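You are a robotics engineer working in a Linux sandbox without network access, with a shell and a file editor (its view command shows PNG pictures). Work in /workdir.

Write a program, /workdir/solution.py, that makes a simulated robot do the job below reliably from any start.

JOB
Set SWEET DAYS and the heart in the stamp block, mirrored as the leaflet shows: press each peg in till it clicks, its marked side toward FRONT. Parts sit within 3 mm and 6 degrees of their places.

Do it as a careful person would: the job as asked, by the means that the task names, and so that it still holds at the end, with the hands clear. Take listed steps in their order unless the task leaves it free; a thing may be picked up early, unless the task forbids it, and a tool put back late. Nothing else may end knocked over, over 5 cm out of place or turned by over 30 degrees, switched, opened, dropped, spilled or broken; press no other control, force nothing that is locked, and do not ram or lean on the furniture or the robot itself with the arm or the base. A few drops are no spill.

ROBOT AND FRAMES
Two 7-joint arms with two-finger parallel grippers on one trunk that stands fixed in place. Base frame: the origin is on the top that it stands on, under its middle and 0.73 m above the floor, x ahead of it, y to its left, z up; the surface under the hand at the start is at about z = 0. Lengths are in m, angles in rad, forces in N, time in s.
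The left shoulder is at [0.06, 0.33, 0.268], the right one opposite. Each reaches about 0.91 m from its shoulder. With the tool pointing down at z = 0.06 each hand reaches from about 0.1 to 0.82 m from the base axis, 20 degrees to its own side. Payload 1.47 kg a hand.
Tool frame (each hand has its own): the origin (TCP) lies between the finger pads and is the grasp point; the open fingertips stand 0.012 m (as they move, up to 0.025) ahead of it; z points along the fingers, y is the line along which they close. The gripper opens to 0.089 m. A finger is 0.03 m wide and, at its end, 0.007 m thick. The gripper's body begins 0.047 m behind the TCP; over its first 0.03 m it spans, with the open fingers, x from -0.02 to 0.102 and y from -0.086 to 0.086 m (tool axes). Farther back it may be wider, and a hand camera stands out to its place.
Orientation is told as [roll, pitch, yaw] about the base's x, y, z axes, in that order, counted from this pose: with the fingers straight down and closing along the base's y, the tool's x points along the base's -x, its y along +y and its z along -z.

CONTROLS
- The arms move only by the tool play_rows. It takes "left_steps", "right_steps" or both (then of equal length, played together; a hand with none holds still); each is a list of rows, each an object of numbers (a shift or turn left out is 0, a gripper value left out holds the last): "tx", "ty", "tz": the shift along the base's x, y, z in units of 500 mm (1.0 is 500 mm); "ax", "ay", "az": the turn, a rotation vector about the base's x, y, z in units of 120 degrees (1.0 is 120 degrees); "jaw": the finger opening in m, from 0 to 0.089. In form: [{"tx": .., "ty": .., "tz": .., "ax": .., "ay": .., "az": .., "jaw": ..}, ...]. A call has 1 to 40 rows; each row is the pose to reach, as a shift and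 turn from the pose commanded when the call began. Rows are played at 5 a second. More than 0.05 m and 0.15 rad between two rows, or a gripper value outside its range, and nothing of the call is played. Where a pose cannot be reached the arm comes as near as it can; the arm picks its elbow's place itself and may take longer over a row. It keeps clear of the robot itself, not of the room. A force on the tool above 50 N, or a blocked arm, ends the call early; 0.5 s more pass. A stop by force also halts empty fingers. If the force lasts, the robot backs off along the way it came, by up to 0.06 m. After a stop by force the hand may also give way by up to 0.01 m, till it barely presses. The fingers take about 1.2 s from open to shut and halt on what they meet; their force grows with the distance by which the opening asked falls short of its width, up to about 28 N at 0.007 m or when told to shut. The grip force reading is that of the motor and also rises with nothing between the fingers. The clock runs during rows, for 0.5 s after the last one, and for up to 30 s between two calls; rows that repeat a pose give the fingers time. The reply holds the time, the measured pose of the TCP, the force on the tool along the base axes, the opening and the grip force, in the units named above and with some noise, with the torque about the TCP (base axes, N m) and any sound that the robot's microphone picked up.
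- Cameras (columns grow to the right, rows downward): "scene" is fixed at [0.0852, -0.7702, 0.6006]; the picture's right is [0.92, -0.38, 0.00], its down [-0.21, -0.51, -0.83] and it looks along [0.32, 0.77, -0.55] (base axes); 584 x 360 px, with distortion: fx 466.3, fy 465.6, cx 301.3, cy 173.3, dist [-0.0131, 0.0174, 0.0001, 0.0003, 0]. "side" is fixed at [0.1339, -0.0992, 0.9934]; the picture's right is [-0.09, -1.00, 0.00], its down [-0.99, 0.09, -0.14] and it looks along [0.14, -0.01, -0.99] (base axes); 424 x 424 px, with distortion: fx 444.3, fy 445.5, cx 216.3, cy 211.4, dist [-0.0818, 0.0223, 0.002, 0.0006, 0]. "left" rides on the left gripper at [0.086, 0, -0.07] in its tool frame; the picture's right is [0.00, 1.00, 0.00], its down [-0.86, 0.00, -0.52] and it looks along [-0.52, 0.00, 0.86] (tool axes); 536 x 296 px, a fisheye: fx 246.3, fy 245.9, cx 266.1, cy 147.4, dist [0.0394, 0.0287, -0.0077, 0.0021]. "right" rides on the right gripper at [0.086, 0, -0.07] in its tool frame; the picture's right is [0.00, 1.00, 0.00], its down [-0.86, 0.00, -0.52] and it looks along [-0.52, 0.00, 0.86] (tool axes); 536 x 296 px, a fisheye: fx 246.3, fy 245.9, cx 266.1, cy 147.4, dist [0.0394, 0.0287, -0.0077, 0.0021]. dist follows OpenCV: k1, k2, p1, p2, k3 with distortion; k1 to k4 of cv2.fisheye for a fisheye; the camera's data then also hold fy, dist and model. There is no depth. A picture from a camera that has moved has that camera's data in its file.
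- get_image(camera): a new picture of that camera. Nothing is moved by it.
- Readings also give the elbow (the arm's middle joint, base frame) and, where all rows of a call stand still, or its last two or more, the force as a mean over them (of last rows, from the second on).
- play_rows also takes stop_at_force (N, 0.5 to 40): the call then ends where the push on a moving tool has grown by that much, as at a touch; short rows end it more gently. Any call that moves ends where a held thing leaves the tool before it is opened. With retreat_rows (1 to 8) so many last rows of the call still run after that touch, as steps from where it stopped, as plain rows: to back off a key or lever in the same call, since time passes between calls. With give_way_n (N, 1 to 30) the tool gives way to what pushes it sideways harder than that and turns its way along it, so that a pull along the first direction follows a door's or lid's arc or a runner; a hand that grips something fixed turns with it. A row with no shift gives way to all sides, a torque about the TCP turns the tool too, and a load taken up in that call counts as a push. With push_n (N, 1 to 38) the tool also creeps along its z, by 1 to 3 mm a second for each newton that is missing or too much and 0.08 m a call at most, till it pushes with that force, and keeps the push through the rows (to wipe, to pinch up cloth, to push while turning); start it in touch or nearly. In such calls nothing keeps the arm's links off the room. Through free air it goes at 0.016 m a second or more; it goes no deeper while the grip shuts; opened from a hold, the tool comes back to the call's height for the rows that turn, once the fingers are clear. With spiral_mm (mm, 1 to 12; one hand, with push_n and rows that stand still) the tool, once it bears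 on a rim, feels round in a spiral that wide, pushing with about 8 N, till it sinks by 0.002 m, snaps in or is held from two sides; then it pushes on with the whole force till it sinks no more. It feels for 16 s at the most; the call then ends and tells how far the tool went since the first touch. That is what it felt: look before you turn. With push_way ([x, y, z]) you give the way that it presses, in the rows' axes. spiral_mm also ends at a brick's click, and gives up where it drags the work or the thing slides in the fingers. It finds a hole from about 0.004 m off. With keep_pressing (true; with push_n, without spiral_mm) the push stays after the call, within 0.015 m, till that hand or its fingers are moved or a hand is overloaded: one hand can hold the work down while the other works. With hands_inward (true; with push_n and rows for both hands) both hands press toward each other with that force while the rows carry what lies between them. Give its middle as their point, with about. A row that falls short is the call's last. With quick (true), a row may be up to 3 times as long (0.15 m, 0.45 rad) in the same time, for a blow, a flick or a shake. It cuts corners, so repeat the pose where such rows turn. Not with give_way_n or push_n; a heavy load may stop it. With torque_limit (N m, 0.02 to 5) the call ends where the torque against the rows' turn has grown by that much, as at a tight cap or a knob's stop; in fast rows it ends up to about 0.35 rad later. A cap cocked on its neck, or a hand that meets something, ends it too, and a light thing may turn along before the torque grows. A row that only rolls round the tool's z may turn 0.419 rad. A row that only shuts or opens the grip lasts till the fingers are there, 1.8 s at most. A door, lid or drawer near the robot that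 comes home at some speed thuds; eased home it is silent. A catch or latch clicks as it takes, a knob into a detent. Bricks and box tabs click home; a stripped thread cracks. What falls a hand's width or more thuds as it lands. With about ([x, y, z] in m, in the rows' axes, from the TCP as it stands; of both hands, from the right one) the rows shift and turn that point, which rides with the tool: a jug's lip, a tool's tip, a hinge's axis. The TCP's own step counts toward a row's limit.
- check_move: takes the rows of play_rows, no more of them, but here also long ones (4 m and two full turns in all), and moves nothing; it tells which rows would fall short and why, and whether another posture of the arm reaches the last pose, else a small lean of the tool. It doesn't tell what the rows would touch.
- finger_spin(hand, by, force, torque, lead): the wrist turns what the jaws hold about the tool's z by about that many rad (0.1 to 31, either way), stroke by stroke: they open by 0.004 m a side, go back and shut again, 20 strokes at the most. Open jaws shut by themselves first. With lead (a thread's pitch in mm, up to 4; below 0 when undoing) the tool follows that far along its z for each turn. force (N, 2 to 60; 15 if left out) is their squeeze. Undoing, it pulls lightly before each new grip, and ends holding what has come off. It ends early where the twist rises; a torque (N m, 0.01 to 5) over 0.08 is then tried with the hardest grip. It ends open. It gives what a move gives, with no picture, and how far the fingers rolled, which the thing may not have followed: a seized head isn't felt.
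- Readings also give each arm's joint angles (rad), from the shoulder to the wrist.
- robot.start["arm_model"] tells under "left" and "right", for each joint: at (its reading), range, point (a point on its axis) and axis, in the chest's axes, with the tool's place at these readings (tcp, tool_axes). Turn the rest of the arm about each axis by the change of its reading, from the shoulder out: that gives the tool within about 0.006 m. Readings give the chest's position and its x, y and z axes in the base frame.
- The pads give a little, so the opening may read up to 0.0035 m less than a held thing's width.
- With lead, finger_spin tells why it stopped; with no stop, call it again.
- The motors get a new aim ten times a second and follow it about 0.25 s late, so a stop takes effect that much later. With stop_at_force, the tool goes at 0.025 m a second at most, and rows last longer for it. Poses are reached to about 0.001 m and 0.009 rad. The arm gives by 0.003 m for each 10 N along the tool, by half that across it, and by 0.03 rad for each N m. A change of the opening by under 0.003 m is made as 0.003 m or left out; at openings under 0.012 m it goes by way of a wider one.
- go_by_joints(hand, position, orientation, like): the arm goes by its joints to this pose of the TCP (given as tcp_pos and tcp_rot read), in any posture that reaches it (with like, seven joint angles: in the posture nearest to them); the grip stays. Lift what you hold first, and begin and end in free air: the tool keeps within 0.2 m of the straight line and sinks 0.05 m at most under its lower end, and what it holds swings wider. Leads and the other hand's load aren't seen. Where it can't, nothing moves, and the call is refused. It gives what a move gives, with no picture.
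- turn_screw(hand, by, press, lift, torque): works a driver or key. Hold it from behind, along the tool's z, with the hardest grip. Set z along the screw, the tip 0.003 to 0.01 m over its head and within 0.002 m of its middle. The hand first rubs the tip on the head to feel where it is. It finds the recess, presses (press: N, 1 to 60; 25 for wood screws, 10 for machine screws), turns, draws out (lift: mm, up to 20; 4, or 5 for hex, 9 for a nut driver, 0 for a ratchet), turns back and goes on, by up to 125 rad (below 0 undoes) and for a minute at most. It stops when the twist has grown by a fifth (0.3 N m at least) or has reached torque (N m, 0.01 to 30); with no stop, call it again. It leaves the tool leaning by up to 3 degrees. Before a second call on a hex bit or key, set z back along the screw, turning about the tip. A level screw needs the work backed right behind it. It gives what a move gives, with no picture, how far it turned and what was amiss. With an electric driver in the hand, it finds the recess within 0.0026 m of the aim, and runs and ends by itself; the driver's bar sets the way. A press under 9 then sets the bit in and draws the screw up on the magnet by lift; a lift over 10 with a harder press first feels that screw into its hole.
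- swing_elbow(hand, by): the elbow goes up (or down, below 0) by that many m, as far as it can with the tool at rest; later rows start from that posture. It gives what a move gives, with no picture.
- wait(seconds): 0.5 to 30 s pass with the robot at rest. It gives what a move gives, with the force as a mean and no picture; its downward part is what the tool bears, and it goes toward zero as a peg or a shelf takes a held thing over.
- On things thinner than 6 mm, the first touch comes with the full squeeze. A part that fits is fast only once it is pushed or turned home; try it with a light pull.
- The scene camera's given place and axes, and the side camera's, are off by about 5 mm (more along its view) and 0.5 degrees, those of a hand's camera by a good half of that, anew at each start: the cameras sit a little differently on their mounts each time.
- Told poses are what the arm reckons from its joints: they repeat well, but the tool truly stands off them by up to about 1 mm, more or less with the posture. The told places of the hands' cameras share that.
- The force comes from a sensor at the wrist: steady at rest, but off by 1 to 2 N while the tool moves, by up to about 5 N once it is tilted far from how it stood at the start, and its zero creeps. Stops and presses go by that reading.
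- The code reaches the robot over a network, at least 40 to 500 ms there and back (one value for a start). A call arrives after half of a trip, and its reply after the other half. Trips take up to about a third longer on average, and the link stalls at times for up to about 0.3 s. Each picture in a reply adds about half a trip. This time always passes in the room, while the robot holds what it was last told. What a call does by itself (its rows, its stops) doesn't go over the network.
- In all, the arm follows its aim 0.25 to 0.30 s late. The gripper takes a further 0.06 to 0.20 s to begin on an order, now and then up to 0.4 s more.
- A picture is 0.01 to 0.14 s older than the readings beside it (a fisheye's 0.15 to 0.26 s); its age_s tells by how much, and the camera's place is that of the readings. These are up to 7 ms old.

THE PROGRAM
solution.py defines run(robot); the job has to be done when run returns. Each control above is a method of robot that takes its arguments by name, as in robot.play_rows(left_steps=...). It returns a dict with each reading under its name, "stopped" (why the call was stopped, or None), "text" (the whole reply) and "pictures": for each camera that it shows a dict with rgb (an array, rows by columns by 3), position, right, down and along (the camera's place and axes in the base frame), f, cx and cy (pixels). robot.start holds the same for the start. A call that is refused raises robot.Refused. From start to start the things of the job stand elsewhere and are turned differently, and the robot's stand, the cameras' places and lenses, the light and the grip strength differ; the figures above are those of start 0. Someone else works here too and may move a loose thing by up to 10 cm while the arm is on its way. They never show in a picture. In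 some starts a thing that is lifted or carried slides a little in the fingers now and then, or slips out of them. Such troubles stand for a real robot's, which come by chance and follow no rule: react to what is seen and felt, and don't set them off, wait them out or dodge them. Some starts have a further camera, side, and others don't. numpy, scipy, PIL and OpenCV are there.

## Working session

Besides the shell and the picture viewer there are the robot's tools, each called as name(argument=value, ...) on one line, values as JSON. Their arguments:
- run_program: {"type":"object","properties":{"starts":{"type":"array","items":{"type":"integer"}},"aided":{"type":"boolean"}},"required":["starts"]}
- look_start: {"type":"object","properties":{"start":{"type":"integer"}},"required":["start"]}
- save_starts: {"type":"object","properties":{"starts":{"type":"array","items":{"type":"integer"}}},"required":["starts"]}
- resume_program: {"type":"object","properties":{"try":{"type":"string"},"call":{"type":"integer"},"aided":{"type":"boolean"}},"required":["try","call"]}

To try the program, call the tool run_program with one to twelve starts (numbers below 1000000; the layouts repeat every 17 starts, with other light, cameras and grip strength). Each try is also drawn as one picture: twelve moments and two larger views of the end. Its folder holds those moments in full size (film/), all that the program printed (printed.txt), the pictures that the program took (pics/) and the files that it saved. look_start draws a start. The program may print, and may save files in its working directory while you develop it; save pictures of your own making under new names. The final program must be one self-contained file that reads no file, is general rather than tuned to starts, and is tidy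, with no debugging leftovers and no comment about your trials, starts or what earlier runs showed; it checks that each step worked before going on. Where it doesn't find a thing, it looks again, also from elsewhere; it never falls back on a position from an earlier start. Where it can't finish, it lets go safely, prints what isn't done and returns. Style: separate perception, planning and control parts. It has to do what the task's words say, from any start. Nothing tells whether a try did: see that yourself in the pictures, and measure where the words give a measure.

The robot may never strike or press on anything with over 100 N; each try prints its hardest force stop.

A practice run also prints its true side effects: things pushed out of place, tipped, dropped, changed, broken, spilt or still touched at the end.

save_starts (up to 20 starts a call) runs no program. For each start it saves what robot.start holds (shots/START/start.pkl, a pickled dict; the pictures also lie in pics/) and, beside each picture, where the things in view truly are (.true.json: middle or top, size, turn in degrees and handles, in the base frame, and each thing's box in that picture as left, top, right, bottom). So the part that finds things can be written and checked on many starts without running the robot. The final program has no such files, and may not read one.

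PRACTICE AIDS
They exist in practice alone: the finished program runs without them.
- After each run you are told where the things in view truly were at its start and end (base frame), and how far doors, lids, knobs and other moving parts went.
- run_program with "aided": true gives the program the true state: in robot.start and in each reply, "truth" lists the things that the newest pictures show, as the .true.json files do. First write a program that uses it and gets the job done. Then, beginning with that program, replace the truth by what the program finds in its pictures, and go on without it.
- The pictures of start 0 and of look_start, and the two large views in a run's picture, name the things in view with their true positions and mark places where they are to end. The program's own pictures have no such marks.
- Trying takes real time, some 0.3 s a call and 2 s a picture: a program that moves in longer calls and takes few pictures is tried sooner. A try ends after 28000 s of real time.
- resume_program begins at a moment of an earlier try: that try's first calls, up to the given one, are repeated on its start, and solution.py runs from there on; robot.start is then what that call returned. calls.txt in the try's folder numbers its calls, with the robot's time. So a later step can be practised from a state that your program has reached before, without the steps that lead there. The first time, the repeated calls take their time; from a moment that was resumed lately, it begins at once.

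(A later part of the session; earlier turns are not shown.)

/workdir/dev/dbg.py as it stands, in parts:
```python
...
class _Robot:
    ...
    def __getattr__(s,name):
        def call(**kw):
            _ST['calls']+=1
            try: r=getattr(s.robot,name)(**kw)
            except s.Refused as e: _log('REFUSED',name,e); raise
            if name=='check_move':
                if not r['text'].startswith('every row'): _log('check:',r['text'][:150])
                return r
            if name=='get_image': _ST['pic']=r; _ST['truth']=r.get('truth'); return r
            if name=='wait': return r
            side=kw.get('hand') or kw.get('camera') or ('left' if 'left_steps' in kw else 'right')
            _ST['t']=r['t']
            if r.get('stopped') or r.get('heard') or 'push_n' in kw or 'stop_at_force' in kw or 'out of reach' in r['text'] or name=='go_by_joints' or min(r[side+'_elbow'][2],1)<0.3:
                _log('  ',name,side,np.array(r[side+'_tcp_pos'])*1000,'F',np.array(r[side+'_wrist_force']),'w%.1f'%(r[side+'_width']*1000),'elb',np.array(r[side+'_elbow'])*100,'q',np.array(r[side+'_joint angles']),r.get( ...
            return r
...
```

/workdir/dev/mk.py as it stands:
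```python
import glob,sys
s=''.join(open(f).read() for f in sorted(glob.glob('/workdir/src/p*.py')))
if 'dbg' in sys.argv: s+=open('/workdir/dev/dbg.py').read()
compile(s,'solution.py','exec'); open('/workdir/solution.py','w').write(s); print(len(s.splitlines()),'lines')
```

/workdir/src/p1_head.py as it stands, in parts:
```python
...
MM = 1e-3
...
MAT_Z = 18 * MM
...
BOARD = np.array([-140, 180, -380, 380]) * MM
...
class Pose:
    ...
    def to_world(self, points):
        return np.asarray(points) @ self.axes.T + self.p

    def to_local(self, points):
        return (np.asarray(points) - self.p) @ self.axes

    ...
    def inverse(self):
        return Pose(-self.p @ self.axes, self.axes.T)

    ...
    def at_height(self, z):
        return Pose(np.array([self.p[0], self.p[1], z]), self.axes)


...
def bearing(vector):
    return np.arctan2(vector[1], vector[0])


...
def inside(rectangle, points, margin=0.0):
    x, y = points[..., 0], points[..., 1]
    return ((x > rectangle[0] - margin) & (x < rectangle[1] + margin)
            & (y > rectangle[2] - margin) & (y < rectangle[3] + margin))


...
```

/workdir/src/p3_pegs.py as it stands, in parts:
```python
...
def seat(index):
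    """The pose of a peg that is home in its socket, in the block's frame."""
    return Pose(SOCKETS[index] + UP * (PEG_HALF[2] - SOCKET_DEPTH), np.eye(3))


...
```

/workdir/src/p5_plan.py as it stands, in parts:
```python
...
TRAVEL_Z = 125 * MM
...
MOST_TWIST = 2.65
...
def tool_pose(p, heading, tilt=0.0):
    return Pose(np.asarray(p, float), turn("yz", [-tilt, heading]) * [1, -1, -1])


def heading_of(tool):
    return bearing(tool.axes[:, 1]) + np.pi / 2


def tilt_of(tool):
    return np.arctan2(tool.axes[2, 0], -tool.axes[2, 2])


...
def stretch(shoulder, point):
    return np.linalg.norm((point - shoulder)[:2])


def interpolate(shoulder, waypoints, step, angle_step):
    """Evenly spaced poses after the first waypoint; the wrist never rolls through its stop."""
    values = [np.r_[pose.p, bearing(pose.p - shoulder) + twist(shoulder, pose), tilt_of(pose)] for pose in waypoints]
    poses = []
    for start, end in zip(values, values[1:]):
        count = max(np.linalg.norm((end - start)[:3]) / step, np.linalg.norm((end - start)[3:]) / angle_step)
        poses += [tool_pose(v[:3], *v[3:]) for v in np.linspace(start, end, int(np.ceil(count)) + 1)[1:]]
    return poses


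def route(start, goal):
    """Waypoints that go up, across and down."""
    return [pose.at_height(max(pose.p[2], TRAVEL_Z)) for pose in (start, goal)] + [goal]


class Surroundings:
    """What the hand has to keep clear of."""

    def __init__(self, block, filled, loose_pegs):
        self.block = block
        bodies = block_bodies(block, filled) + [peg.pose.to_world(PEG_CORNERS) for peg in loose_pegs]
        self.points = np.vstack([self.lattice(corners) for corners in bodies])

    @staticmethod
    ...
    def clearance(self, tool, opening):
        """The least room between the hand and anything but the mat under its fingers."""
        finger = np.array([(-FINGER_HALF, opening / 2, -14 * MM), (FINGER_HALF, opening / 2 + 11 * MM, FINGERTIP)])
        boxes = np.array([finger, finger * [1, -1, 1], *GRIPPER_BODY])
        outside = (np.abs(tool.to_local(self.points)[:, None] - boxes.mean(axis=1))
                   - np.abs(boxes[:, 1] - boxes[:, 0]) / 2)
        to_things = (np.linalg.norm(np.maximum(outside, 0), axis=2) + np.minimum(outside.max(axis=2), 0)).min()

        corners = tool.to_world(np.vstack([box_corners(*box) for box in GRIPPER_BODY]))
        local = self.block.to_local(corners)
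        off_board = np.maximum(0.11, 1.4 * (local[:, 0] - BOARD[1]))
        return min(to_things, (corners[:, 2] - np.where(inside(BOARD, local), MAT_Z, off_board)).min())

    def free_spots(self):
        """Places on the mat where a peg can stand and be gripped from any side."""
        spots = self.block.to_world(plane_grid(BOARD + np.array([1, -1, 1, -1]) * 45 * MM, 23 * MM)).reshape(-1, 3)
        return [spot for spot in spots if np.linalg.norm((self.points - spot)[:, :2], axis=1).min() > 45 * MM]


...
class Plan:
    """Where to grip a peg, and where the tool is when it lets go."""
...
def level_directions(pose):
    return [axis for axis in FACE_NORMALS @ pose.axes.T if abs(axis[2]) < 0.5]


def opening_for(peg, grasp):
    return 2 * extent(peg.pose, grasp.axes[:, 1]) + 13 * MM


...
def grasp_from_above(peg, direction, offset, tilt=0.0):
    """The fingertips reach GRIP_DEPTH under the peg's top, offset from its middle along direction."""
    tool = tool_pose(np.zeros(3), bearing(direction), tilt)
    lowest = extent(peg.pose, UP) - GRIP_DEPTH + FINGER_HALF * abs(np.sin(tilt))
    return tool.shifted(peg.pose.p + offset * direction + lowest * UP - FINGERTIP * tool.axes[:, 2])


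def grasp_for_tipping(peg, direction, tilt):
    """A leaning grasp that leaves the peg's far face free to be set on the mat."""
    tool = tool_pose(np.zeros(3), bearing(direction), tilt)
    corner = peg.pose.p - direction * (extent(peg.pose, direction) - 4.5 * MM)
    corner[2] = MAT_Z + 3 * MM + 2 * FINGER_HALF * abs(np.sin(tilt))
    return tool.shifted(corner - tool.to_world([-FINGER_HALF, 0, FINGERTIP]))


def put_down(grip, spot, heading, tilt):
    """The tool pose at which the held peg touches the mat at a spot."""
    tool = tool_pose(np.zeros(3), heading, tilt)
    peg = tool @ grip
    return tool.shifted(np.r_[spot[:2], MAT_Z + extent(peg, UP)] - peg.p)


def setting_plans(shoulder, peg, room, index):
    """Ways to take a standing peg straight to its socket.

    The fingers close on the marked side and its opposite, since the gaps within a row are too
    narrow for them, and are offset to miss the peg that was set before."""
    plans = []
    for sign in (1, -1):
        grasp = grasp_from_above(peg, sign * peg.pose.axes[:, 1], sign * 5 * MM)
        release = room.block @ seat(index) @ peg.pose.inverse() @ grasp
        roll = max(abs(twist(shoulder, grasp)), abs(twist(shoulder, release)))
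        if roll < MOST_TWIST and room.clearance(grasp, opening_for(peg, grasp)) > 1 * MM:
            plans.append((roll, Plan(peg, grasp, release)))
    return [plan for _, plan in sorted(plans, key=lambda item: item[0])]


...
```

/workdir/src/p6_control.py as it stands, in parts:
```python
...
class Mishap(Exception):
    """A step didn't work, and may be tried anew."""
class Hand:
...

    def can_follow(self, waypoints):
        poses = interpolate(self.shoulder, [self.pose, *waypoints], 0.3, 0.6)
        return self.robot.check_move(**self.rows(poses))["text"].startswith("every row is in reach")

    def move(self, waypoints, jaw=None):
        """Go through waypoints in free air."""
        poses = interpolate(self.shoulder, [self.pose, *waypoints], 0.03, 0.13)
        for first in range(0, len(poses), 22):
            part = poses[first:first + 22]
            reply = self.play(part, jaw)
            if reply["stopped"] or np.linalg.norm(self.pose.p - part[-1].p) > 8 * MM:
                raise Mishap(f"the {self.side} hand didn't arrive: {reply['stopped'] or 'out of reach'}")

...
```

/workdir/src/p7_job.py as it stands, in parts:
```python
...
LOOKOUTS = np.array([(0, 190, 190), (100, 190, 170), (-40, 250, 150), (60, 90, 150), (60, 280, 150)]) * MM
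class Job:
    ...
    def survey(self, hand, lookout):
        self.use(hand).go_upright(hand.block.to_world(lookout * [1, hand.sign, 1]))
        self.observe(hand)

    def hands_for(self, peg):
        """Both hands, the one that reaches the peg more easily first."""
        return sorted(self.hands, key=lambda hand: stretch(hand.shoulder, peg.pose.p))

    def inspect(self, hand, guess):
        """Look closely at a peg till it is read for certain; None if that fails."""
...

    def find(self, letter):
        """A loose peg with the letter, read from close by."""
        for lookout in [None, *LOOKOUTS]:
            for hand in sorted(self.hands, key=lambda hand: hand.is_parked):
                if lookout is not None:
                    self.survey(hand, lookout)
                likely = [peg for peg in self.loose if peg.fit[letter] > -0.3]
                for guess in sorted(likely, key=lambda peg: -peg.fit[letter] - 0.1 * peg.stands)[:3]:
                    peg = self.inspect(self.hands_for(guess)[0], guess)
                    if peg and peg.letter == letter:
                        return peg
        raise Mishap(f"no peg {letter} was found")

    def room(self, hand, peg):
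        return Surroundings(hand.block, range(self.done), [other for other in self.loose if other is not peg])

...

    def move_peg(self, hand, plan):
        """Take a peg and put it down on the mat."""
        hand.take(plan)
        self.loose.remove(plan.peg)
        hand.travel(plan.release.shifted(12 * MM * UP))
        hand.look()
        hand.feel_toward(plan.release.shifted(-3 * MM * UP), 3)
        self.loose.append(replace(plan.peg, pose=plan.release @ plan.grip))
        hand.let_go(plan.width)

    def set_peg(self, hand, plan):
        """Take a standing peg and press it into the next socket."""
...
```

View /workdir/pics/m.png

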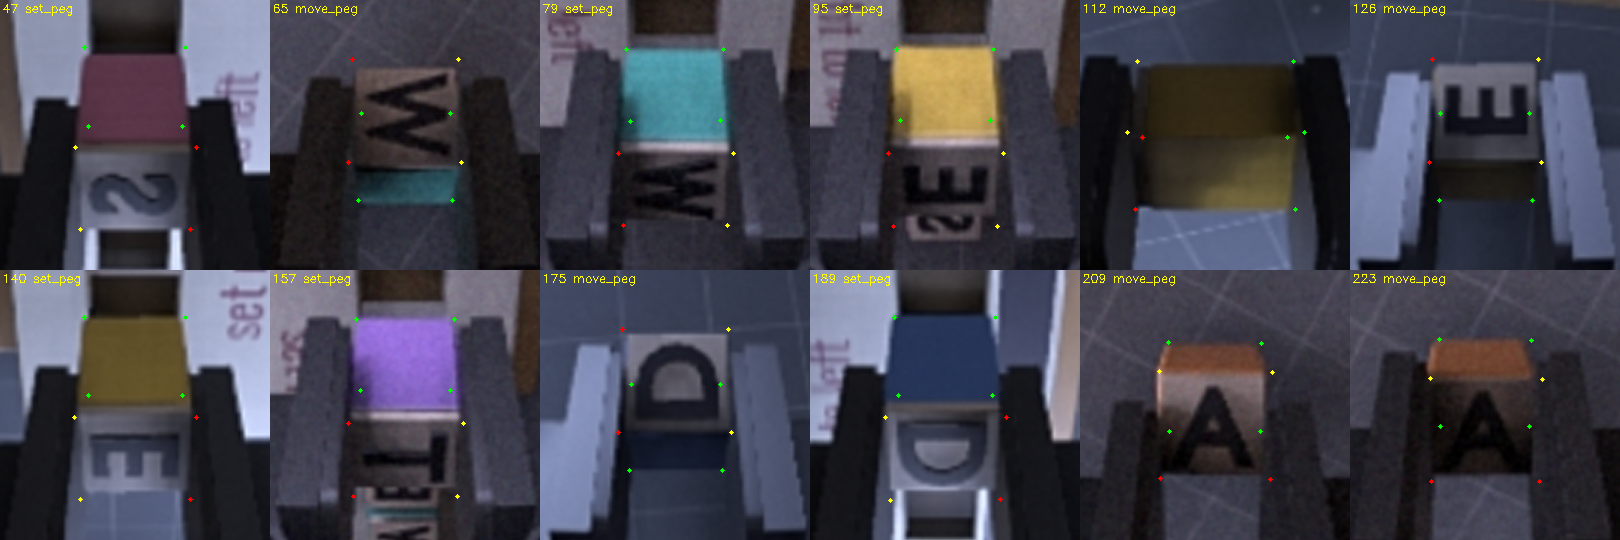

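```bash
cd /workdir; python - <<'EOF'
s=open('src/p5_plan.py').read()
a=s.index('def route(start, goal)'); b=s.index('class Surroundings')
s=s[:a]+'''def route(start, goal):
    """Waypoints that go up, across with the fingers pointing down, and down again."""
    high = [pose.at_height(max(pose.p[2], TRAVEL_Z)) for pose in (start, goal)]
    upright = [tool_pose(pose.p, heading_of(pose)) for pose in high]
    return [high[0], *upright, high[1], goal]


'''+s[b:]
s=s.replace('''        poses += [tool_pose(v[:3], *v[3:]) for v in np.linspace(start, end, int(np.ceil(count)) + 1)[1:]]
''','''        count = max(int(np.ceil(count - 0.1)), end is values[-1])
        poses += [tool_pose(v[:3], *v[3:]) for v in np.linspace(start, end, count + 1)[1:]]
''')
s=s.replace('''        local = self.block.to_local(corners)
        off_board = np.maximum(0.11, 1.4 * (local[:, 0] - BOARD[1]))
        return min(to_things, (corners[:, 2] - np.where(inside(BOARD, local), MAT_Z, off_board)).min())
''','''        x, y, _ = self.block.to_local(corners).T
        beside = np.clip(2 * np.maximum(BOARD[0] - x, np.abs(y) - BOARD[3]), 0, 0.1)
        ground = MAT_Z + np.maximum(beside, 1.3 * (x - BOARD[1]))
        return min(to_things, (corners[:, 2] - ground).min())
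''')
s=s.replace('''"""The least room between the hand and anything but the mat under its fingers."""''','''"""The least room between the hand and anything but the mat under its fingers.

        Beyond the board's edges the ground is taken to rise, since other things lie there and the
        leaflet leans behind it."""''')
s=s.replace("* 45 * MM, 23 * MM)).reshape(-1, 3)","* 55 * MM, 21 * MM)).reshape(-1, 3)")
a=s.index('def setting_plans(')
s=s[:a]+'''class Planner:
    """Plans for one arm to bring a peg toward the socket that is next."""

    def __init__(self, shoulder, block, socket, other_pegs):
        self.shoulder, self.block, self.socket = shoulder, block, socket
        self.room = Surroundings(block, range(socket), other_pegs)

    def twist(self, tool):
        return twist(self.shoulder, tool)

    def can_grip(self, peg, grasp, margin):
        return abs(self.twist(grasp)) < MOST_TWIST and self.room.clearance(grasp, opening_for(peg, grasp)) > margin

    def onward(self, peg):
        return self.setting(peg) if peg.stands else self.tipping(peg)

    def setting(self, peg):
        """Ways to take a standing peg straight to its socket.

        The fingers close on the marked side and its opposite, since the gaps within a row are too
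        narrow for them, and are offset to miss the peg that was set before."""
        plans = []
        for sign in (1, -1):
            grasp = grasp_from_above(peg, sign * peg.pose.axes[:, 1], sign * 5 * MM)
            release = self.block @ seat(self.socket) @ peg.pose.inverse() @ grasp
            if self.can_grip(peg, grasp, 1 * MM) and abs(self.twist(release)) < MOST_TWIST:
                plans.append(Plan(peg, grasp, release))
        return sorted(plans, key=lambda plan: max(abs(self.twist(plan.grasp)), abs(self.twist(plan.release))))

    def tipping(self, peg):
        """Ways to turn a peg by a quarter: from its side to its foot, or from its head to its side."""
        for direction in [peg.pose.axes[:, 2]] if peg.lies else level_directions(peg.pose):
            grasp = grasp_for_tipping(peg, direction, np.radians(-30))
            if self.can_grip(peg, grasp, 3 * MM):
                places = self.releases(grasp.inverse() @ peg.pose, grasp, np.radians(60),
                                       np.radians([-100, -80, -60, 60, 80, 100]), 0.34)
                yield from (Plan(peg, grasp, release) for release in places[:12:4])

    def shifting(self, peg):
        """Ways to move a peg, as it is, from an awkward place to one from which it can go on."""
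        options = []
        for direction, offset, tilt in product(level_directions(peg.pose), (0, -9 * MM, 9 * MM), (0, -0.4, 0.4)):
            grasp = grasp_from_above(peg, direction, offset, tilt)
            if abs(self.twist(grasp)) < MOST_TWIST:
                clearance = min(self.room.clearance(grasp, opening_for(peg, grasp)), 4 * MM)
                cramp = max(0.22 - stretch(self.shoulder, grasp.to_world([0, 0, -0.25])), 0)
                strain = 0.1 * (abs(offset) + cramp) + (2 * abs(tilt) + 0.2 * abs(self.twist(grasp))) * MM
                options.append((strain - clearance, grasp))
        for _, grasp in sorted(options, key=lambda option: option[0])[:6]:
            grip = grasp.inverse() @ peg.pose
            for release in self.releases(grip, grasp, tilt_of(grasp), np.radians(np.arange(-120, 121, 40)), 0.29):
                moved = replace(peg, pose=release @ grip)
                if np.linalg.norm(moved.pose.p - peg.pose.p) > 30 * MM and self.is_handy(moved):
                    yield Plan(peg, grasp, release)
                    break

    def is_handy(self, peg):
        """Whether a peg could be gripped for its next step with room to spare."""
        if peg.stands:
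            return any(self.can_grip(peg, plan.grasp, 8 * MM) for plan in self.setting(peg))
        grasp = grasp_for_tipping(peg, peg.pose.axes[:, 2] if peg.lies else peg.pose.axes[:, 0], np.radians(-30))
        return abs(self.twist(grasp)) < 1.8 and self.can_grip(peg, grasp, 8 * MM)

    def releases(self, grip, start, tilt, twists, least_stretch):
        """Tool poses that put the held peg down on a free spot, the near and roomy ones first."""
        options = []
        for spot, roll in product(self.room.free_spots(), twists):
            if least_stretch < stretch(self.shoulder, spot) < 0.52:
                release = put_down(grip, spot, bearing(spot - self.shoulder) + roll, tilt)
                clearance = self.room.clearance(release, 35 * MM)
                if clearance > 6 * MM and abs(release.to_world([0, 0, -0.25])[1]) < abs(self.shoulder[1]) + 0.1:
                    effort = np.linalg.norm(release.p - start.p) + 0.04 * abs(roll - self.twist(start))
                    options.append((effort - 10 * min(clearance, 18 * MM), release))
        return [release for _, release in sorted(options, key=lambda option: option[0])]
'''
open('src/p5_plan.py','w').write(s)

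s=open('src/p7_job.py').read()
a=s.index('    def find(self, letter)'); b=s.index('    def move_peg')
s=s[:a]+'''    def likeliest(self, letter, pegs):
        return max(pegs, key=lambda peg: peg.fit[letter] + 0.1 * peg.stands, default=None)

    def find(self, letter):
        """A loose peg with the letter, read from close by, and the hand that has seen it."""
        for turn_number, lookout in enumerate(LOOKOUTS):
            guess = self.likeliest(letter, self.loose)
            for hand in self.hands_for(guess) if guess else self.hands:
                self.survey(hand, lookout)
                tried = []
                while guess := self.likeliest(letter, [
                        peg for peg in self.loose
                        if peg.fit[letter] > -0.3 * (1 + turn_number) and self.hands_for(peg)[0] is hand
                        and all(np.linalg.norm(peg.pose.p - place) > 15 * MM for place in tried)]):
                    tried.append(guess.pose.p)
                    peg = self.inspect(hand, guess)
                    if peg and peg.letter == letter:
                        return peg
        raise Mishap(f"no peg {letter} was found")

    def planner(self, hand, peg):
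        return Planner(hand.shoulder, hand.block, self.done, [other for other in self.loose if other is not peg])

    def advance(self, letter):
        """Bring the next peg one step nearer to its socket."""
        peg = self.find(letter)
        for hand in self.hands_for(peg):
            if hand.is_parked:
                self.survey(hand, LOOKOUTS[0])
                peg = self.inspect(hand, peg)
                if not peg:
                    raise Mishap("the peg was lost from view")
            planner = self.planner(hand, peg)
            if plan := hand.first_in_reach(planner.onward(peg)):
                return self.set_peg(hand, plan) if peg.stands else self.move_peg(hand, plan)
            if plan := hand.first_in_reach(planner.shifting(peg)):
                return self.move_peg(hand, plan)
        raise Mishap(f"no way was found to grip peg {letter}")

'''+s[b:]
open('src/p7_job.py','w').write(s)
s=open('src/p6_control.py').read()
a=s.index('    def can_follow'); b=s.index('    def move(self')
s=s[:a]+'''    def first_in_reach(self, plans):
        """The first of the plans that the arm can follow from where it is; None if there is none."""
        for plan in plans:
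            waypoints = [self.pose, *route(self.pose, plan.grasp), *route(plan.grasp, plan.release)]
            rows = self.rows(interpolate(self.shoulder, waypoints, 0.15, 0.6))
            if self.robot.check_move(**rows)["text"].startswith("every row is in reach"):
                return plan
        return None

'''+s[b:]
open('src/p6_control.py','w').write(s)
s=open('dev/dbg.py').read()
s=s.replace("r.get('stopped') or '',r.get('heard')","(r.get('stopped') or '').split('): ')[-1][:44],r.get('heard')")
s=s.replace("or name=='go_by_joints' or min(r[side+'_elbow'][2],1)<0.3","or r[side+'_elbow'][2]<0.42")
open('dev/dbg.py','w').write(s)
EOF
python dev/mk.py dbg
```

```text
1139 lines
```

run_program(starts=[0,1,3,4,6,10,14,15], aided=true)

```text
start 0: the program ran to its end; ended at 403 s after 275 calls; force stops 0; side effects: none; picture: runs/010_start0/film.png
truly, at the start (base frame, m): pink letter peg middle [0.38, 0.13, 0.032], turned 0.0 degrees; teal letter peg middle [0.25, -0.24, 0.032], turned -90.0 degrees; yellow letter peg middle [0.25, 0.04, 0.032], turned -90.0 degrees; yellow letter peg middle [0.369, -0.319, 0.027], turned -92.0 degrees; purple letter peg middle [0.25, -0.33, 0.032], turned -180.0 degrees; blue letter peg middle [0.315, 0.085, 0.032], turned -90.0 degrees; orange letter peg middle [0.38, -0.24, 0.032], turned -75.0 degrees; green letter peg middle [0.25, 0.13, 0.032], turned -110.0 degrees; pink letter peg middle [0.38, 0.04, 0.032], turned -90.0 degrees; red heart peg middle [0.315, -0.285, 0.032], turned -90.0 degrees; stamp block middle [0.31, -0.1, 0.033], turned -90.0 degrees; grey project board middle [0.33, -0.1, 0.014], turned -90.0 degrees; stamp leaflet middle [0.615, -0.1, 0.133], turned -90.0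 degrees
truly, at the end (base frame, m): pink letter peg middle [0.286, -0.076, 0.051], turned -90.0 degrees; teal letter peg middle [0.334, -0.122, 0.051], turned -91.0 degrees; yellow letter peg middle [0.334, -0.099, 0.051], turned -90.0 degrees; yellow letter peg middle [0.334, -0.076, 0.051], turned -90.0 degrees; purple letter peg middle [0.334, -0.053, 0.051], turned -91.0 degrees; blue letter peg middle [0.285, -0.145, 0.051], turned -90.0 degrees; orange letter peg middle [0.286, -0.122, 0.051], turned -90.0 degrees; green letter peg middle [0.286, -0.099, 0.051], turned -90.0 degrees; pink letter peg middle [0.333, -0.145, 0.051], turned -90.0 degrees; red heart peg middle [0.286, -0.053, 0.051], turned -90.0 degrees; teal t-shirt middle [0.288, -0.6, 0.033], its own corners (two of the hem, then the upper outer ends) [[0.209, -0.547, 0.002], [0.385, -0.526, 0.005], [0.355, -0.595, 0.001], [0.267, -0.603, 0.001]], the middle of its top edge [0.353, -0.617, 0.002], 18% lying open; wooden heart middle [0.449, -0.56, 0.009], turned -75.0 degrees; stamp block middle [0.31, -0.099, 0.033], turned -90.0 degrees; window handle middle [0.043, 0.629, 0.377], turned to 0.0 degrees (shut 0.0, open 90.0); grey project board middle [0.33, -0.1, 0.014], turned -90.0 degrees; stamp leaflet middle [0.615, -0.1, 0.133], turned -90.0 degrees
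truly, parts that move: window handle turns from 0 (shut) to 90 (open) degrees: 0 at the start, 0 to 0 on the way, 0 at the end

start 1: the program ran to its end; ended at 602 s after 381 calls; force stops 0; side effects: none; picture: runs/010_start1/film.png
truly, at the start (base frame, m): pink letter peg middle [0.43, 0.28, 0.032], turned 0.0 degrees; teal letter peg middle [0.3, -0.09, 0.032], turned -90.0 degrees; yellow letter peg middle [0.301, 0.21, 0.027], turned -159.0 degrees; yellow letter peg middle [0.43, -0.18, 0.032], turned 90.0 degrees; purple letter peg middle [0.3, -0.18, 0.032], turned -180.0 degrees; blue letter peg middle [0.346, 0.235, 0.027], turned -162.0 degrees; orange letter peg middle [0.43, -0.09, 0.032], turned -75.0 degrees; green letter peg middle [0.3, 0.28, 0.032], turned -110.0 degrees; pink letter peg middle [0.418, 0.204, 0.027], turned -175.0 degrees; red heart peg middle [0.35, -0.118, 0.027], turned -58.0 degrees; stamp block middle [0.36, 0.05, 0.033], turned -90.0 degrees; grey project board middle [0.38, 0.05, 0.014], turned -90.0 degrees; stamp leaflet middle [0.66, 0.031, 0.133], turned -89.0 degrees
truly, at the end (base frame, m): pink letter peg middle [0.383, 0.004, 0.051], turned -91.0 degrees; teal letter peg middle [0.383, 0.027, 0.051], turned -90.0 degrees; yellow letter peg middle [0.384, 0.073, 0.051], turned -91.0 degrees; yellow letter peg middle [0.384, 0.05, 0.051], turned -90.0 degrees; purple letter peg middle [0.384, 0.096, 0.051], turned -89.0 degrees; blue letter peg middle [0.335, 0.004, 0.051], turned -90.0 degrees; orange letter peg middle [0.335, 0.028, 0.051], turned -91.0 degrees; green letter peg middle [0.336, 0.051, 0.051], turned -90.0 degrees; pink letter peg middle [0.336, 0.073,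 0.051], turned -91.0 degrees; red heart peg middle [0.336, 0.097, 0.051], turned -90.0 degrees; teal t-shirt middle [0.338, -0.45, 0.033], its own corners (two of the hem, then the upper outer ends) [[0.259, -0.397, 0.002], [0.434, -0.376, 0.005], [0.405, -0.445, 0.001], [0.317, -0.453, 0.001]], the middle of its top edge [0.402, -0.467, 0.002], 18% lying open; wooden heart middle [0.499, -0.41, 0.009], turned -75.0 degrees; stamp block middle [0.36, 0.05, 0.033], turned -90.0 degrees; grey project board middle [0.38, 0.05, 0.014], turned -90.0 degrees

start 3: the program ran to its end; ended at 472 s after 319 calls; force stops 0; side effects: none; picture: runs/010_start3/film.png
truly, at the start (base frame, m): pink letter peg middle [0.413, 0.331, 0.027], turned 108.0 degrees; teal letter peg middle [0.3, -0.04, 0.032], turned -90.0 degrees; yellow letter peg middle [0.3, 0.24, 0.032], turned -90.0 degrees; yellow letter peg middle [0.43, -0.13, 0.032], turned 90.0 degrees; purple letter peg middle [0.3, -0.13, 0.032], turned -180.0 degrees; blue letter peg middle [0.365, 0.285, 0.032], turned -90.0 degrees; orange letter peg middle [0.43, -0.04, 0.032], turned -75.0 degrees; green letter peg middle [0.312, 0.34, 0.027], turned 88.0 degrees; pink letter peg middle [0.416, 0.236, 0.027], turned 31.0 degrees; red heart peg middle [0.365, -0.085, 0.032], turned -90.0 degrees; stamp leaflet middle [0.662, 0.084, 0.133], turned -89.0 degrees; stamp block middle [0.36, 0.1, 0.033], turned -90.0 degrees; grey project board middle [0.38, 0.1, 0.014], turned -90.0 degrees
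truly, at the end (base frame, m): pink letter peg middle [0.335, 0.123, 0.051], turned -90.0 degrees; teal letter peg middle [0.383, 0.077, 0.051], turned -90.0 degrees; yellow letter peg middle [0.383, 0.123, 0.051], turned -90.0 degrees; yellow letter peg middle [0.383, 0.1, 0.051], turned -91.0 degrees; purple letter peg middle [0.383, 0.146, 0.052], turned -90.0 degrees; blue letter peg middle [0.335, 0.054, 0.051], turned -90.0 degrees; orange letter peg middle [0.335, 0.077, 0.051], turned -90.0 degrees; green letter peg middle [0.335, 0.1, 0.051], turned -90.0 degrees; pink letter peg middle [0.383, 0.054, 0.051], turned -90.0 degrees; red heart peg middle [0.335, 0.146, 0.051], turned -90.0 degrees; teal t-shirt middle [0.338, -0.4, 0.033], its own corners (two of the hem, then the upper outer ends) [[0.259, -0.347, 0.002], [0.434, -0.327, 0.005], [0.405, -0.395, 0.001], [0.316, -0.403, 0.001]], the middle of its top edge [0.402, -0.417, 0.002], 18% lying open; wooden heart middle [0.499, -0.36, 0.009], turned -75.0 degrees; stamp block middle [0.359, 0.1, 0.033], turned -90.0 degrees; grey project board middle [0.38, 0.1, 0.014], turned -90.0 degrees

start 4: the program ran to its end; ended at 656 s after 455 calls; force stops 0; side effects: none; picture: runs/010_start4/film.png
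truly, at the start (base frame, m): pink letter peg middle [0.447, 0.23, 0.027], turned 61.0 degrees; teal letter peg middle [0.304, -0.128, 0.027], turned -158.0 degrees; yellow letter peg middle [0.3, 0.14, 0.032], turned -90.0 degrees; yellow letter peg middle [0.43, -0.23, 0.032], turned 90.0 degrees; purple letter peg middle [0.3, -0.23, 0.032], turned -180.0 degrees; blue letter peg middle [0.378, 0.191, 0.027], turned 119.0 degrees; orange letter peg middle [0.43, -0.14, 0.032], turned -75.0 degrees; green letter peg middle [0.315, 0.222, 0.027], turned 112.0 degrees; pink letter peg middle [0.447, 0.132, 0.027], turned 23.0 degrees; red heart peg middle [0.375, -0.177, 0.027], turned 2.0 degrees; stamp block middle [0.36, 0.0, 0.033], turned -90.0 degrees; grey project board middle [0.38, 0.0, 0.014], turned -90.0 degrees; stamp leaflet middle [0.666, -0.051, 0.133], turned -90.0 degrees
truly, at the end (base frame, m): pink letter peg middle [0.335, 0.023, 0.051], turned -89.0 degrees; teal letter peg middle [0.384, -0.023, 0.051], turned -89.0 degrees; yellow letter peg middle [0.384, 0.0, 0.051], turned -90.0 degrees; yellow letter peg middle [0.383, 0.023, 0.051], turned -89.0 degrees; purple letter peg middle [0.383, 0.046, 0.052], turned -90.0 degrees; blue letter peg middle [0.336, -0.046, 0.051], turned -91.0 degrees; orange letter peg middle [0.336, -0.023, 0.051], turned -90.0 degrees; green letter peg middle [0.335, 0.0, 0.051], turned -90.0 degrees; pink letter peg middle [0.384, -0.046, 0.051], turned -90.0 degrees; red heart peg middle [0.335, 0.046, 0.051], turned -90.0 degrees; teal t-shirt middle [0.338, -0.5, 0.033], its own corners (two of the hem, then the upper outer ends) [[0.259, -0.447, 0.002], [0.434, -0.427, 0.005], [0.405, -0.495, 0.001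], [0.316, -0.503, 0.001]], the middle of its top edge [0.402, -0.517, 0.002], 18% lying open; wooden heart middle [0.499, -0.46, 0.009], turned -75.0 degrees
Y: the fingers didn't close on the peg
Y: the fingers didn't close on the peg
Y: the fingers didn't close on the peg

start 6: the program ran to its end; ended at 515 s after 330 calls; force stops 0; side effects: none; picture: runs/010_start6/film.png
truly, at the start (base frame, m): pink letter peg middle [0.38, 0.13, 0.032], turned 0.0 degrees; teal letter peg middle [0.25, -0.24, 0.032], turned -90.0 degrees; yellow letter peg middle [0.25, 0.055, 0.027], turned -4.0 degrees; yellow letter peg middle [0.38, -0.33, 0.032], turned 90.0 degrees; purple letter peg middle [0.237, -0.34, 0.027], turned -34.0 degrees; blue letter peg middle [0.311, 0.105, 0.027], turned -98.0 degrees; orange letter peg middle [0.38, -0.24, 0.032], turned -75.0 degrees; green letter peg middle [0.25, 0.13, 0.032], turned -110.0 degrees; pink letter peg middle [0.38, 0.04, 0.032], turned -90.0 degrees; red heart peg middle [0.315, -0.285, 0.032], turned -90.0 degrees; stamp block middle [0.31, -0.1, 0.033], turned -90.0 degrees; stamp leaflet middle [0.612, -0.149, 0.133], turned -88.0 degrees; grey project board middle [0.33, -0.1, 0.014], turned -90.0 degrees; wooden heart middle [0.449, -0.56, 0.009], turned -75.0 degrees; teal t-shirt middle [0.288, -0.6, 0.033], its own corners (two of the hem, then the upper outer ends) [[0.209, -0.547, 0.002], [0.385, -0.526, 0.005], [0.355, -0.595, 0.001], [0.267, -0.603, 0.001]], the middle of its top edge [0.353, -0.617, 0.002], 18% lying open
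truly, at the end (base frame, m): pink letter peg middle [0.285, -0.077, 0.051], turned -90.0 degrees; teal letter peg middle [0.333, -0.123, 0.052], turned -90.0 degrees; yellow letter peg middle [0.333, -0.077, 0.051], turned -91.0 degrees; yellow letter peg middle [0.333, -0.1, 0.051], turned -90.0 degrees; purple letter peg middle [0.333, -0.054, 0.051], turned -90.0 degrees; blue letter peg middle [0.285, -0.146, 0.051], turned -90.0 degrees; orange letter peg middle [0.285, -0.123, 0.051], turned -90.0 degrees; green letter peg middle [0.285, -0.1, 0.051], turned -91.0 degrees; pink letter peg middle [0.333, -0.146, 0.051], turned -90.0 degrees; red heart peg middle [0.285, -0.054, 0.051], turned -90.0 degrees; teal t-shirt middle [0.288, -0.6, 0.033], its own corners (two of the hem, then the upper outer ends) [[0.209, -0.547, 0.002], [0.385, -0.526, 0.005], [0.355, -0.595, 0.001], [0.267, -0.603, 0.001]], the middle of its top edge [0.353, -0.617, 0.002], 18% lying open; wooden heart middle [0.449, -0.56, 0.009], turned -75.0 degrees; stamp block middle [0.309, -0.1, 0.033], turned -90.0 degrees; stamp leaflet middle [0.612, -0.149, 0.133], turned -88.0 degrees; grey project board middle [0.33, -0.1, 0.014], turned -90.0 degrees

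start 10: the program ran to its end; ended at 744 s after 447 calls; force stops 0; side effects: none; picture: runs/010_start10/film.png
truly, at the start (base frame, m): pink letter peg middle [0.397, 0.167, 0.027], turned -28.0 degrees; teal letter peg middle [0.25, -0.19, 0.032], turned -90.0 degrees; yellow letter peg middle [0.25, 0.09, 0.032], turned -90.0 degrees; yellow letter peg middle [0.38, -0.28, 0.032], turned 90.0 degrees; purple letter peg middle [0.265, -0.271, 0.027], turned 179.0 degrees; blue letter peg middle [0.315, 0.135, 0.032], turned -90.0 degrees; orange letter peg middle [0.38, -0.19, 0.032], turned -75.0 degrees; green letter peg middle [0.25, 0.18, 0.032], turned -110.0 degrees; pink letter peg middle [0.38, 0.09, 0.032], turned -90.0 degrees; red heart peg middle [0.315, -0.221, 0.027], turned -73.0 degrees; stamp leaflet middle [0.611, -0.032, 0.133], turned -90.0 degrees; stamp block middle [0.31, -0.05, 0.033], turned -90.0 degrees; grey project board middle [0.33, -0.05, 0.014], turned -90.0 degrees; wooden heart middle [0.449, -0.51, 0.009], turned -75.0 degrees; teal t-shirt middle [0.288, -0.55, 0.033], its own corners (two of the hem, then the upper outer ends) [[0.209, -0.497, 0.002], [0.385, -0.476, 0.005], [0.355, -0.545, 0.001], [0.267, -0.553, 0.001]], the middle of its top edge [0.352, -0.567, 0.002], 18% lying open
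truly, at the end (base frame, m): pink letter peg middle [0.285, -0.027, 0.051], turned -90.0 degrees; teal letter peg middle [0.333, -0.073, 0.051], turned -90.0 degrees; yellow letter peg middle [0.333, -0.027, 0.051], turned -91.0 degrees; yellow letter peg middle [0.333, -0.05, 0.051], turned -90.0 degrees; purple letter peg middle [0.333, -0.004, 0.052], turned -90.0 degrees; blue letter peg middle [0.285, -0.096, 0.051], turned -90.0 degrees; orange letter peg middle [0.285, -0.073, 0.051], turned -90.0 degrees; green letter peg middle [0.285, -0.05, 0.051], turned -90.0 degrees; pink letter peg middle [0.333, -0.096, 0.051], turned -89.0 degrees; red heart peg middle [0.285, -0.004, 0.051], turned -89.0 degrees; teal t-shirt middle [0.288, -0.55, 0.033], its own corners (two of the hem, then the upper outer ends) [[0.209, -0.497, 0.002], [0.385, -0.476, 0.005], [0.355, -0.545, 0.001], [0.267, -0.553, 0.001]], the middle of its top edge [0.352, -0.567, 0.002], 18% lying open; wooden heart middle [0.449, -0.51, 0.009], turned -75.0 degrees; stamp block middle [0.309, -0.05, 0.033], turned -90.0 degrees; grey project board middle [0.33, -0.05, 0.014], turned -90.0 degrees
D: the left hand didn't arrive: stopped in row 9 (left hand): the held thing left the tool; the commanded pose is now the measured one
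heart: the right hand didn't arrive: stopped in row 7 (right hand): the held thing left the tool; the commanded pose is now the measured one

start 14: the program ran to its end; ended at 509 s after 319 calls; force stops 0; side effects: none; picture: runs/010_start14/film.png
truly, at the start (base frame, m): pink letter peg middle [0.38, 0.33, 0.032], turned 0.0 degrees; teal letter peg middle [0.25, -0.04, 0.032], turned -90.0 degrees; yellow letter peg middle [0.25, 0.24, 0.032], turned -90.0 degrees; yellow letter peg middle [0.38, -0.13, 0.032], turned 90.0 degrees; purple letter peg middle [0.25, -0.13, 0.032], turned 180.0 degrees; blue letter peg middle [0.315, 0.285, 0.032], turned -90.0 degrees; orange letter peg middle [0.385, -0.059, 0.027], turned -161.0 degrees; green letter peg middle [0.25, 0.33, 0.032], turned -110.0 degrees; pink letter peg middle [0.38, 0.24, 0.032], turned -90.0 degrees; red heart peg middle [0.299, -0.091, 0.027], turned 39.0 degrees; stamp leaflet middle [0.606, 0.071, 0.133], turned -89.0 degrees; stamp block middle [0.31, 0.1, 0.033], turned -90.0 degrees; grey project board middle [0.33, 0.1, 0.014], turned -90.0 degrees
truly, at the end (base frame, m): pink letter peg middle [0.285, 0.123, 0.051], turned -90.0 degrees; teal letter peg middle [0.333, 0.078, 0.051], turned -90.0 degrees; yellow letter peg middle [0.333, 0.124, 0.051], turned -90.0 degrees; yellow letter peg middle [0.333, 0.101, 0.051], turned -90.0 degrees; purple letter peg middle [0.333, 0.147, 0.051], turned -90.0 degrees; blue letter peg middle [0.285, 0.054, 0.051], turned -90.0 degrees; orange letter peg middle [0.285, 0.077, 0.051], turned -90.0 degrees; green letter peg middle [0.285, 0.1, 0.051], turned -90.0 degrees; pink letter peg middle [0.333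, 0.055, 0.051], turned -90.0 degrees; red heart peg middle [0.285, 0.147, 0.051], turned -89.0 degrees; teal t-shirt middle [0.288, -0.4, 0.033], its own corners (two of the hem, then the upper outer ends) [[0.209, -0.347, 0.002], [0.384, -0.327, 0.005], [0.355, -0.395, 0.001], [0.266, -0.403, 0.001]], the middle of its top edge [0.352, -0.417, 0.002], 18% lying open; wooden heart middle [0.449, -0.36, 0.009], turned -75.0 degrees; stamp block middle [0.309, 0.1, 0.033], turned -90.0 degrees; grey project board middle [0.33, 0.1, 0.014], turned -90.0 degrees

start 15: the program ran to its end; ended at 651 s after 425 calls; force stops 0; side effects: none; picture: runs/010_start15/film.png
truly, at the start (base frame, m): pink letter peg middle [0.43, 0.33, 0.032], turned 0.0 degrees; teal letter peg middle [0.301, -0.059, 0.027], turned 76.0 degrees; yellow letter peg middle [0.286, 0.256, 0.027], turned 82.0 degrees; yellow letter peg middle [0.43, -0.13, 0.032], turned 90.0 degrees; purple letter peg middle [0.3, -0.13, 0.032], turned -180.0 degrees; blue letter peg middle [0.374, 0.292, 0.027], turned -65.0 degrees; orange letter peg middle [0.43, -0.04, 0.032], turned -75.0 degrees; green letter peg middle [0.303, 0.346, 0.027], turned 143.0 degrees; pink letter peg middle [0.436, 0.259, 0.027], turned 42.0 degrees; red heart peg middle [0.365, -0.085, 0.032], turned -90.0 degrees; stamp leaflet middle [0.66, 0.093, 0.133], turned -88.0 degrees; stamp block middle [0.36, 0.1, 0.033], turned -90.0 degrees; grey project board middle [0.38, 0.1, 0.014], turned -90.0 degrees
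truly, at the end (base frame, m): pink letter peg middle [0.384, 0.053, 0.051], turned -89.0 degrees; teal letter peg middle [0.384, 0.077, 0.052], turned -90.0 degrees; yellow letter peg middle [0.384, 0.122, 0.051], turned -90.0 degrees; yellow letter peg middle [0.384, 0.1, 0.052], turned -90.0 degrees; purple letter peg middle [0.384, 0.146, 0.051], turned -90.0 degrees; blue letter peg middle [0.336, 0.053, 0.051], turned -90.0 degrees; orange letter peg middle [0.336, 0.076, 0.051], turned -90.0 degrees; green letter peg middle [0.336, 0.099, 0.051], turned -90.0 degrees; pink letter peg middle [0.336, 0.122, 0.051], turned -90.0 degrees; red heart peg middle [0.336, 0.145, 0.051], turned -89.0 degrees; teal t-shirt middle [0.338, -0.4, 0.033], its own corners (two of the hem, then the upper outer ends) [[0.259, -0.347, 0.002], [0.434, -0.327, 0.005], [0.405, -0.395, 0.001], [0.316, -0.403, 0.001]], the middle of its top edge [0.402, -0.417, 0.002], 18% lying open; wooden heart middle [0.499, -0.36, 0.009], turned -75.0 degrees; stamp block middle [0.36, 0.099, 0.033], turned -90.0 degrees; grey project board middle [0.38, 0.1, 0.014], turned -90.0 degrees
S: the left hand didn't arrive: stopped in row 13 (left hand): the held thing left the tool; the commanded pose is now the measured one
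```

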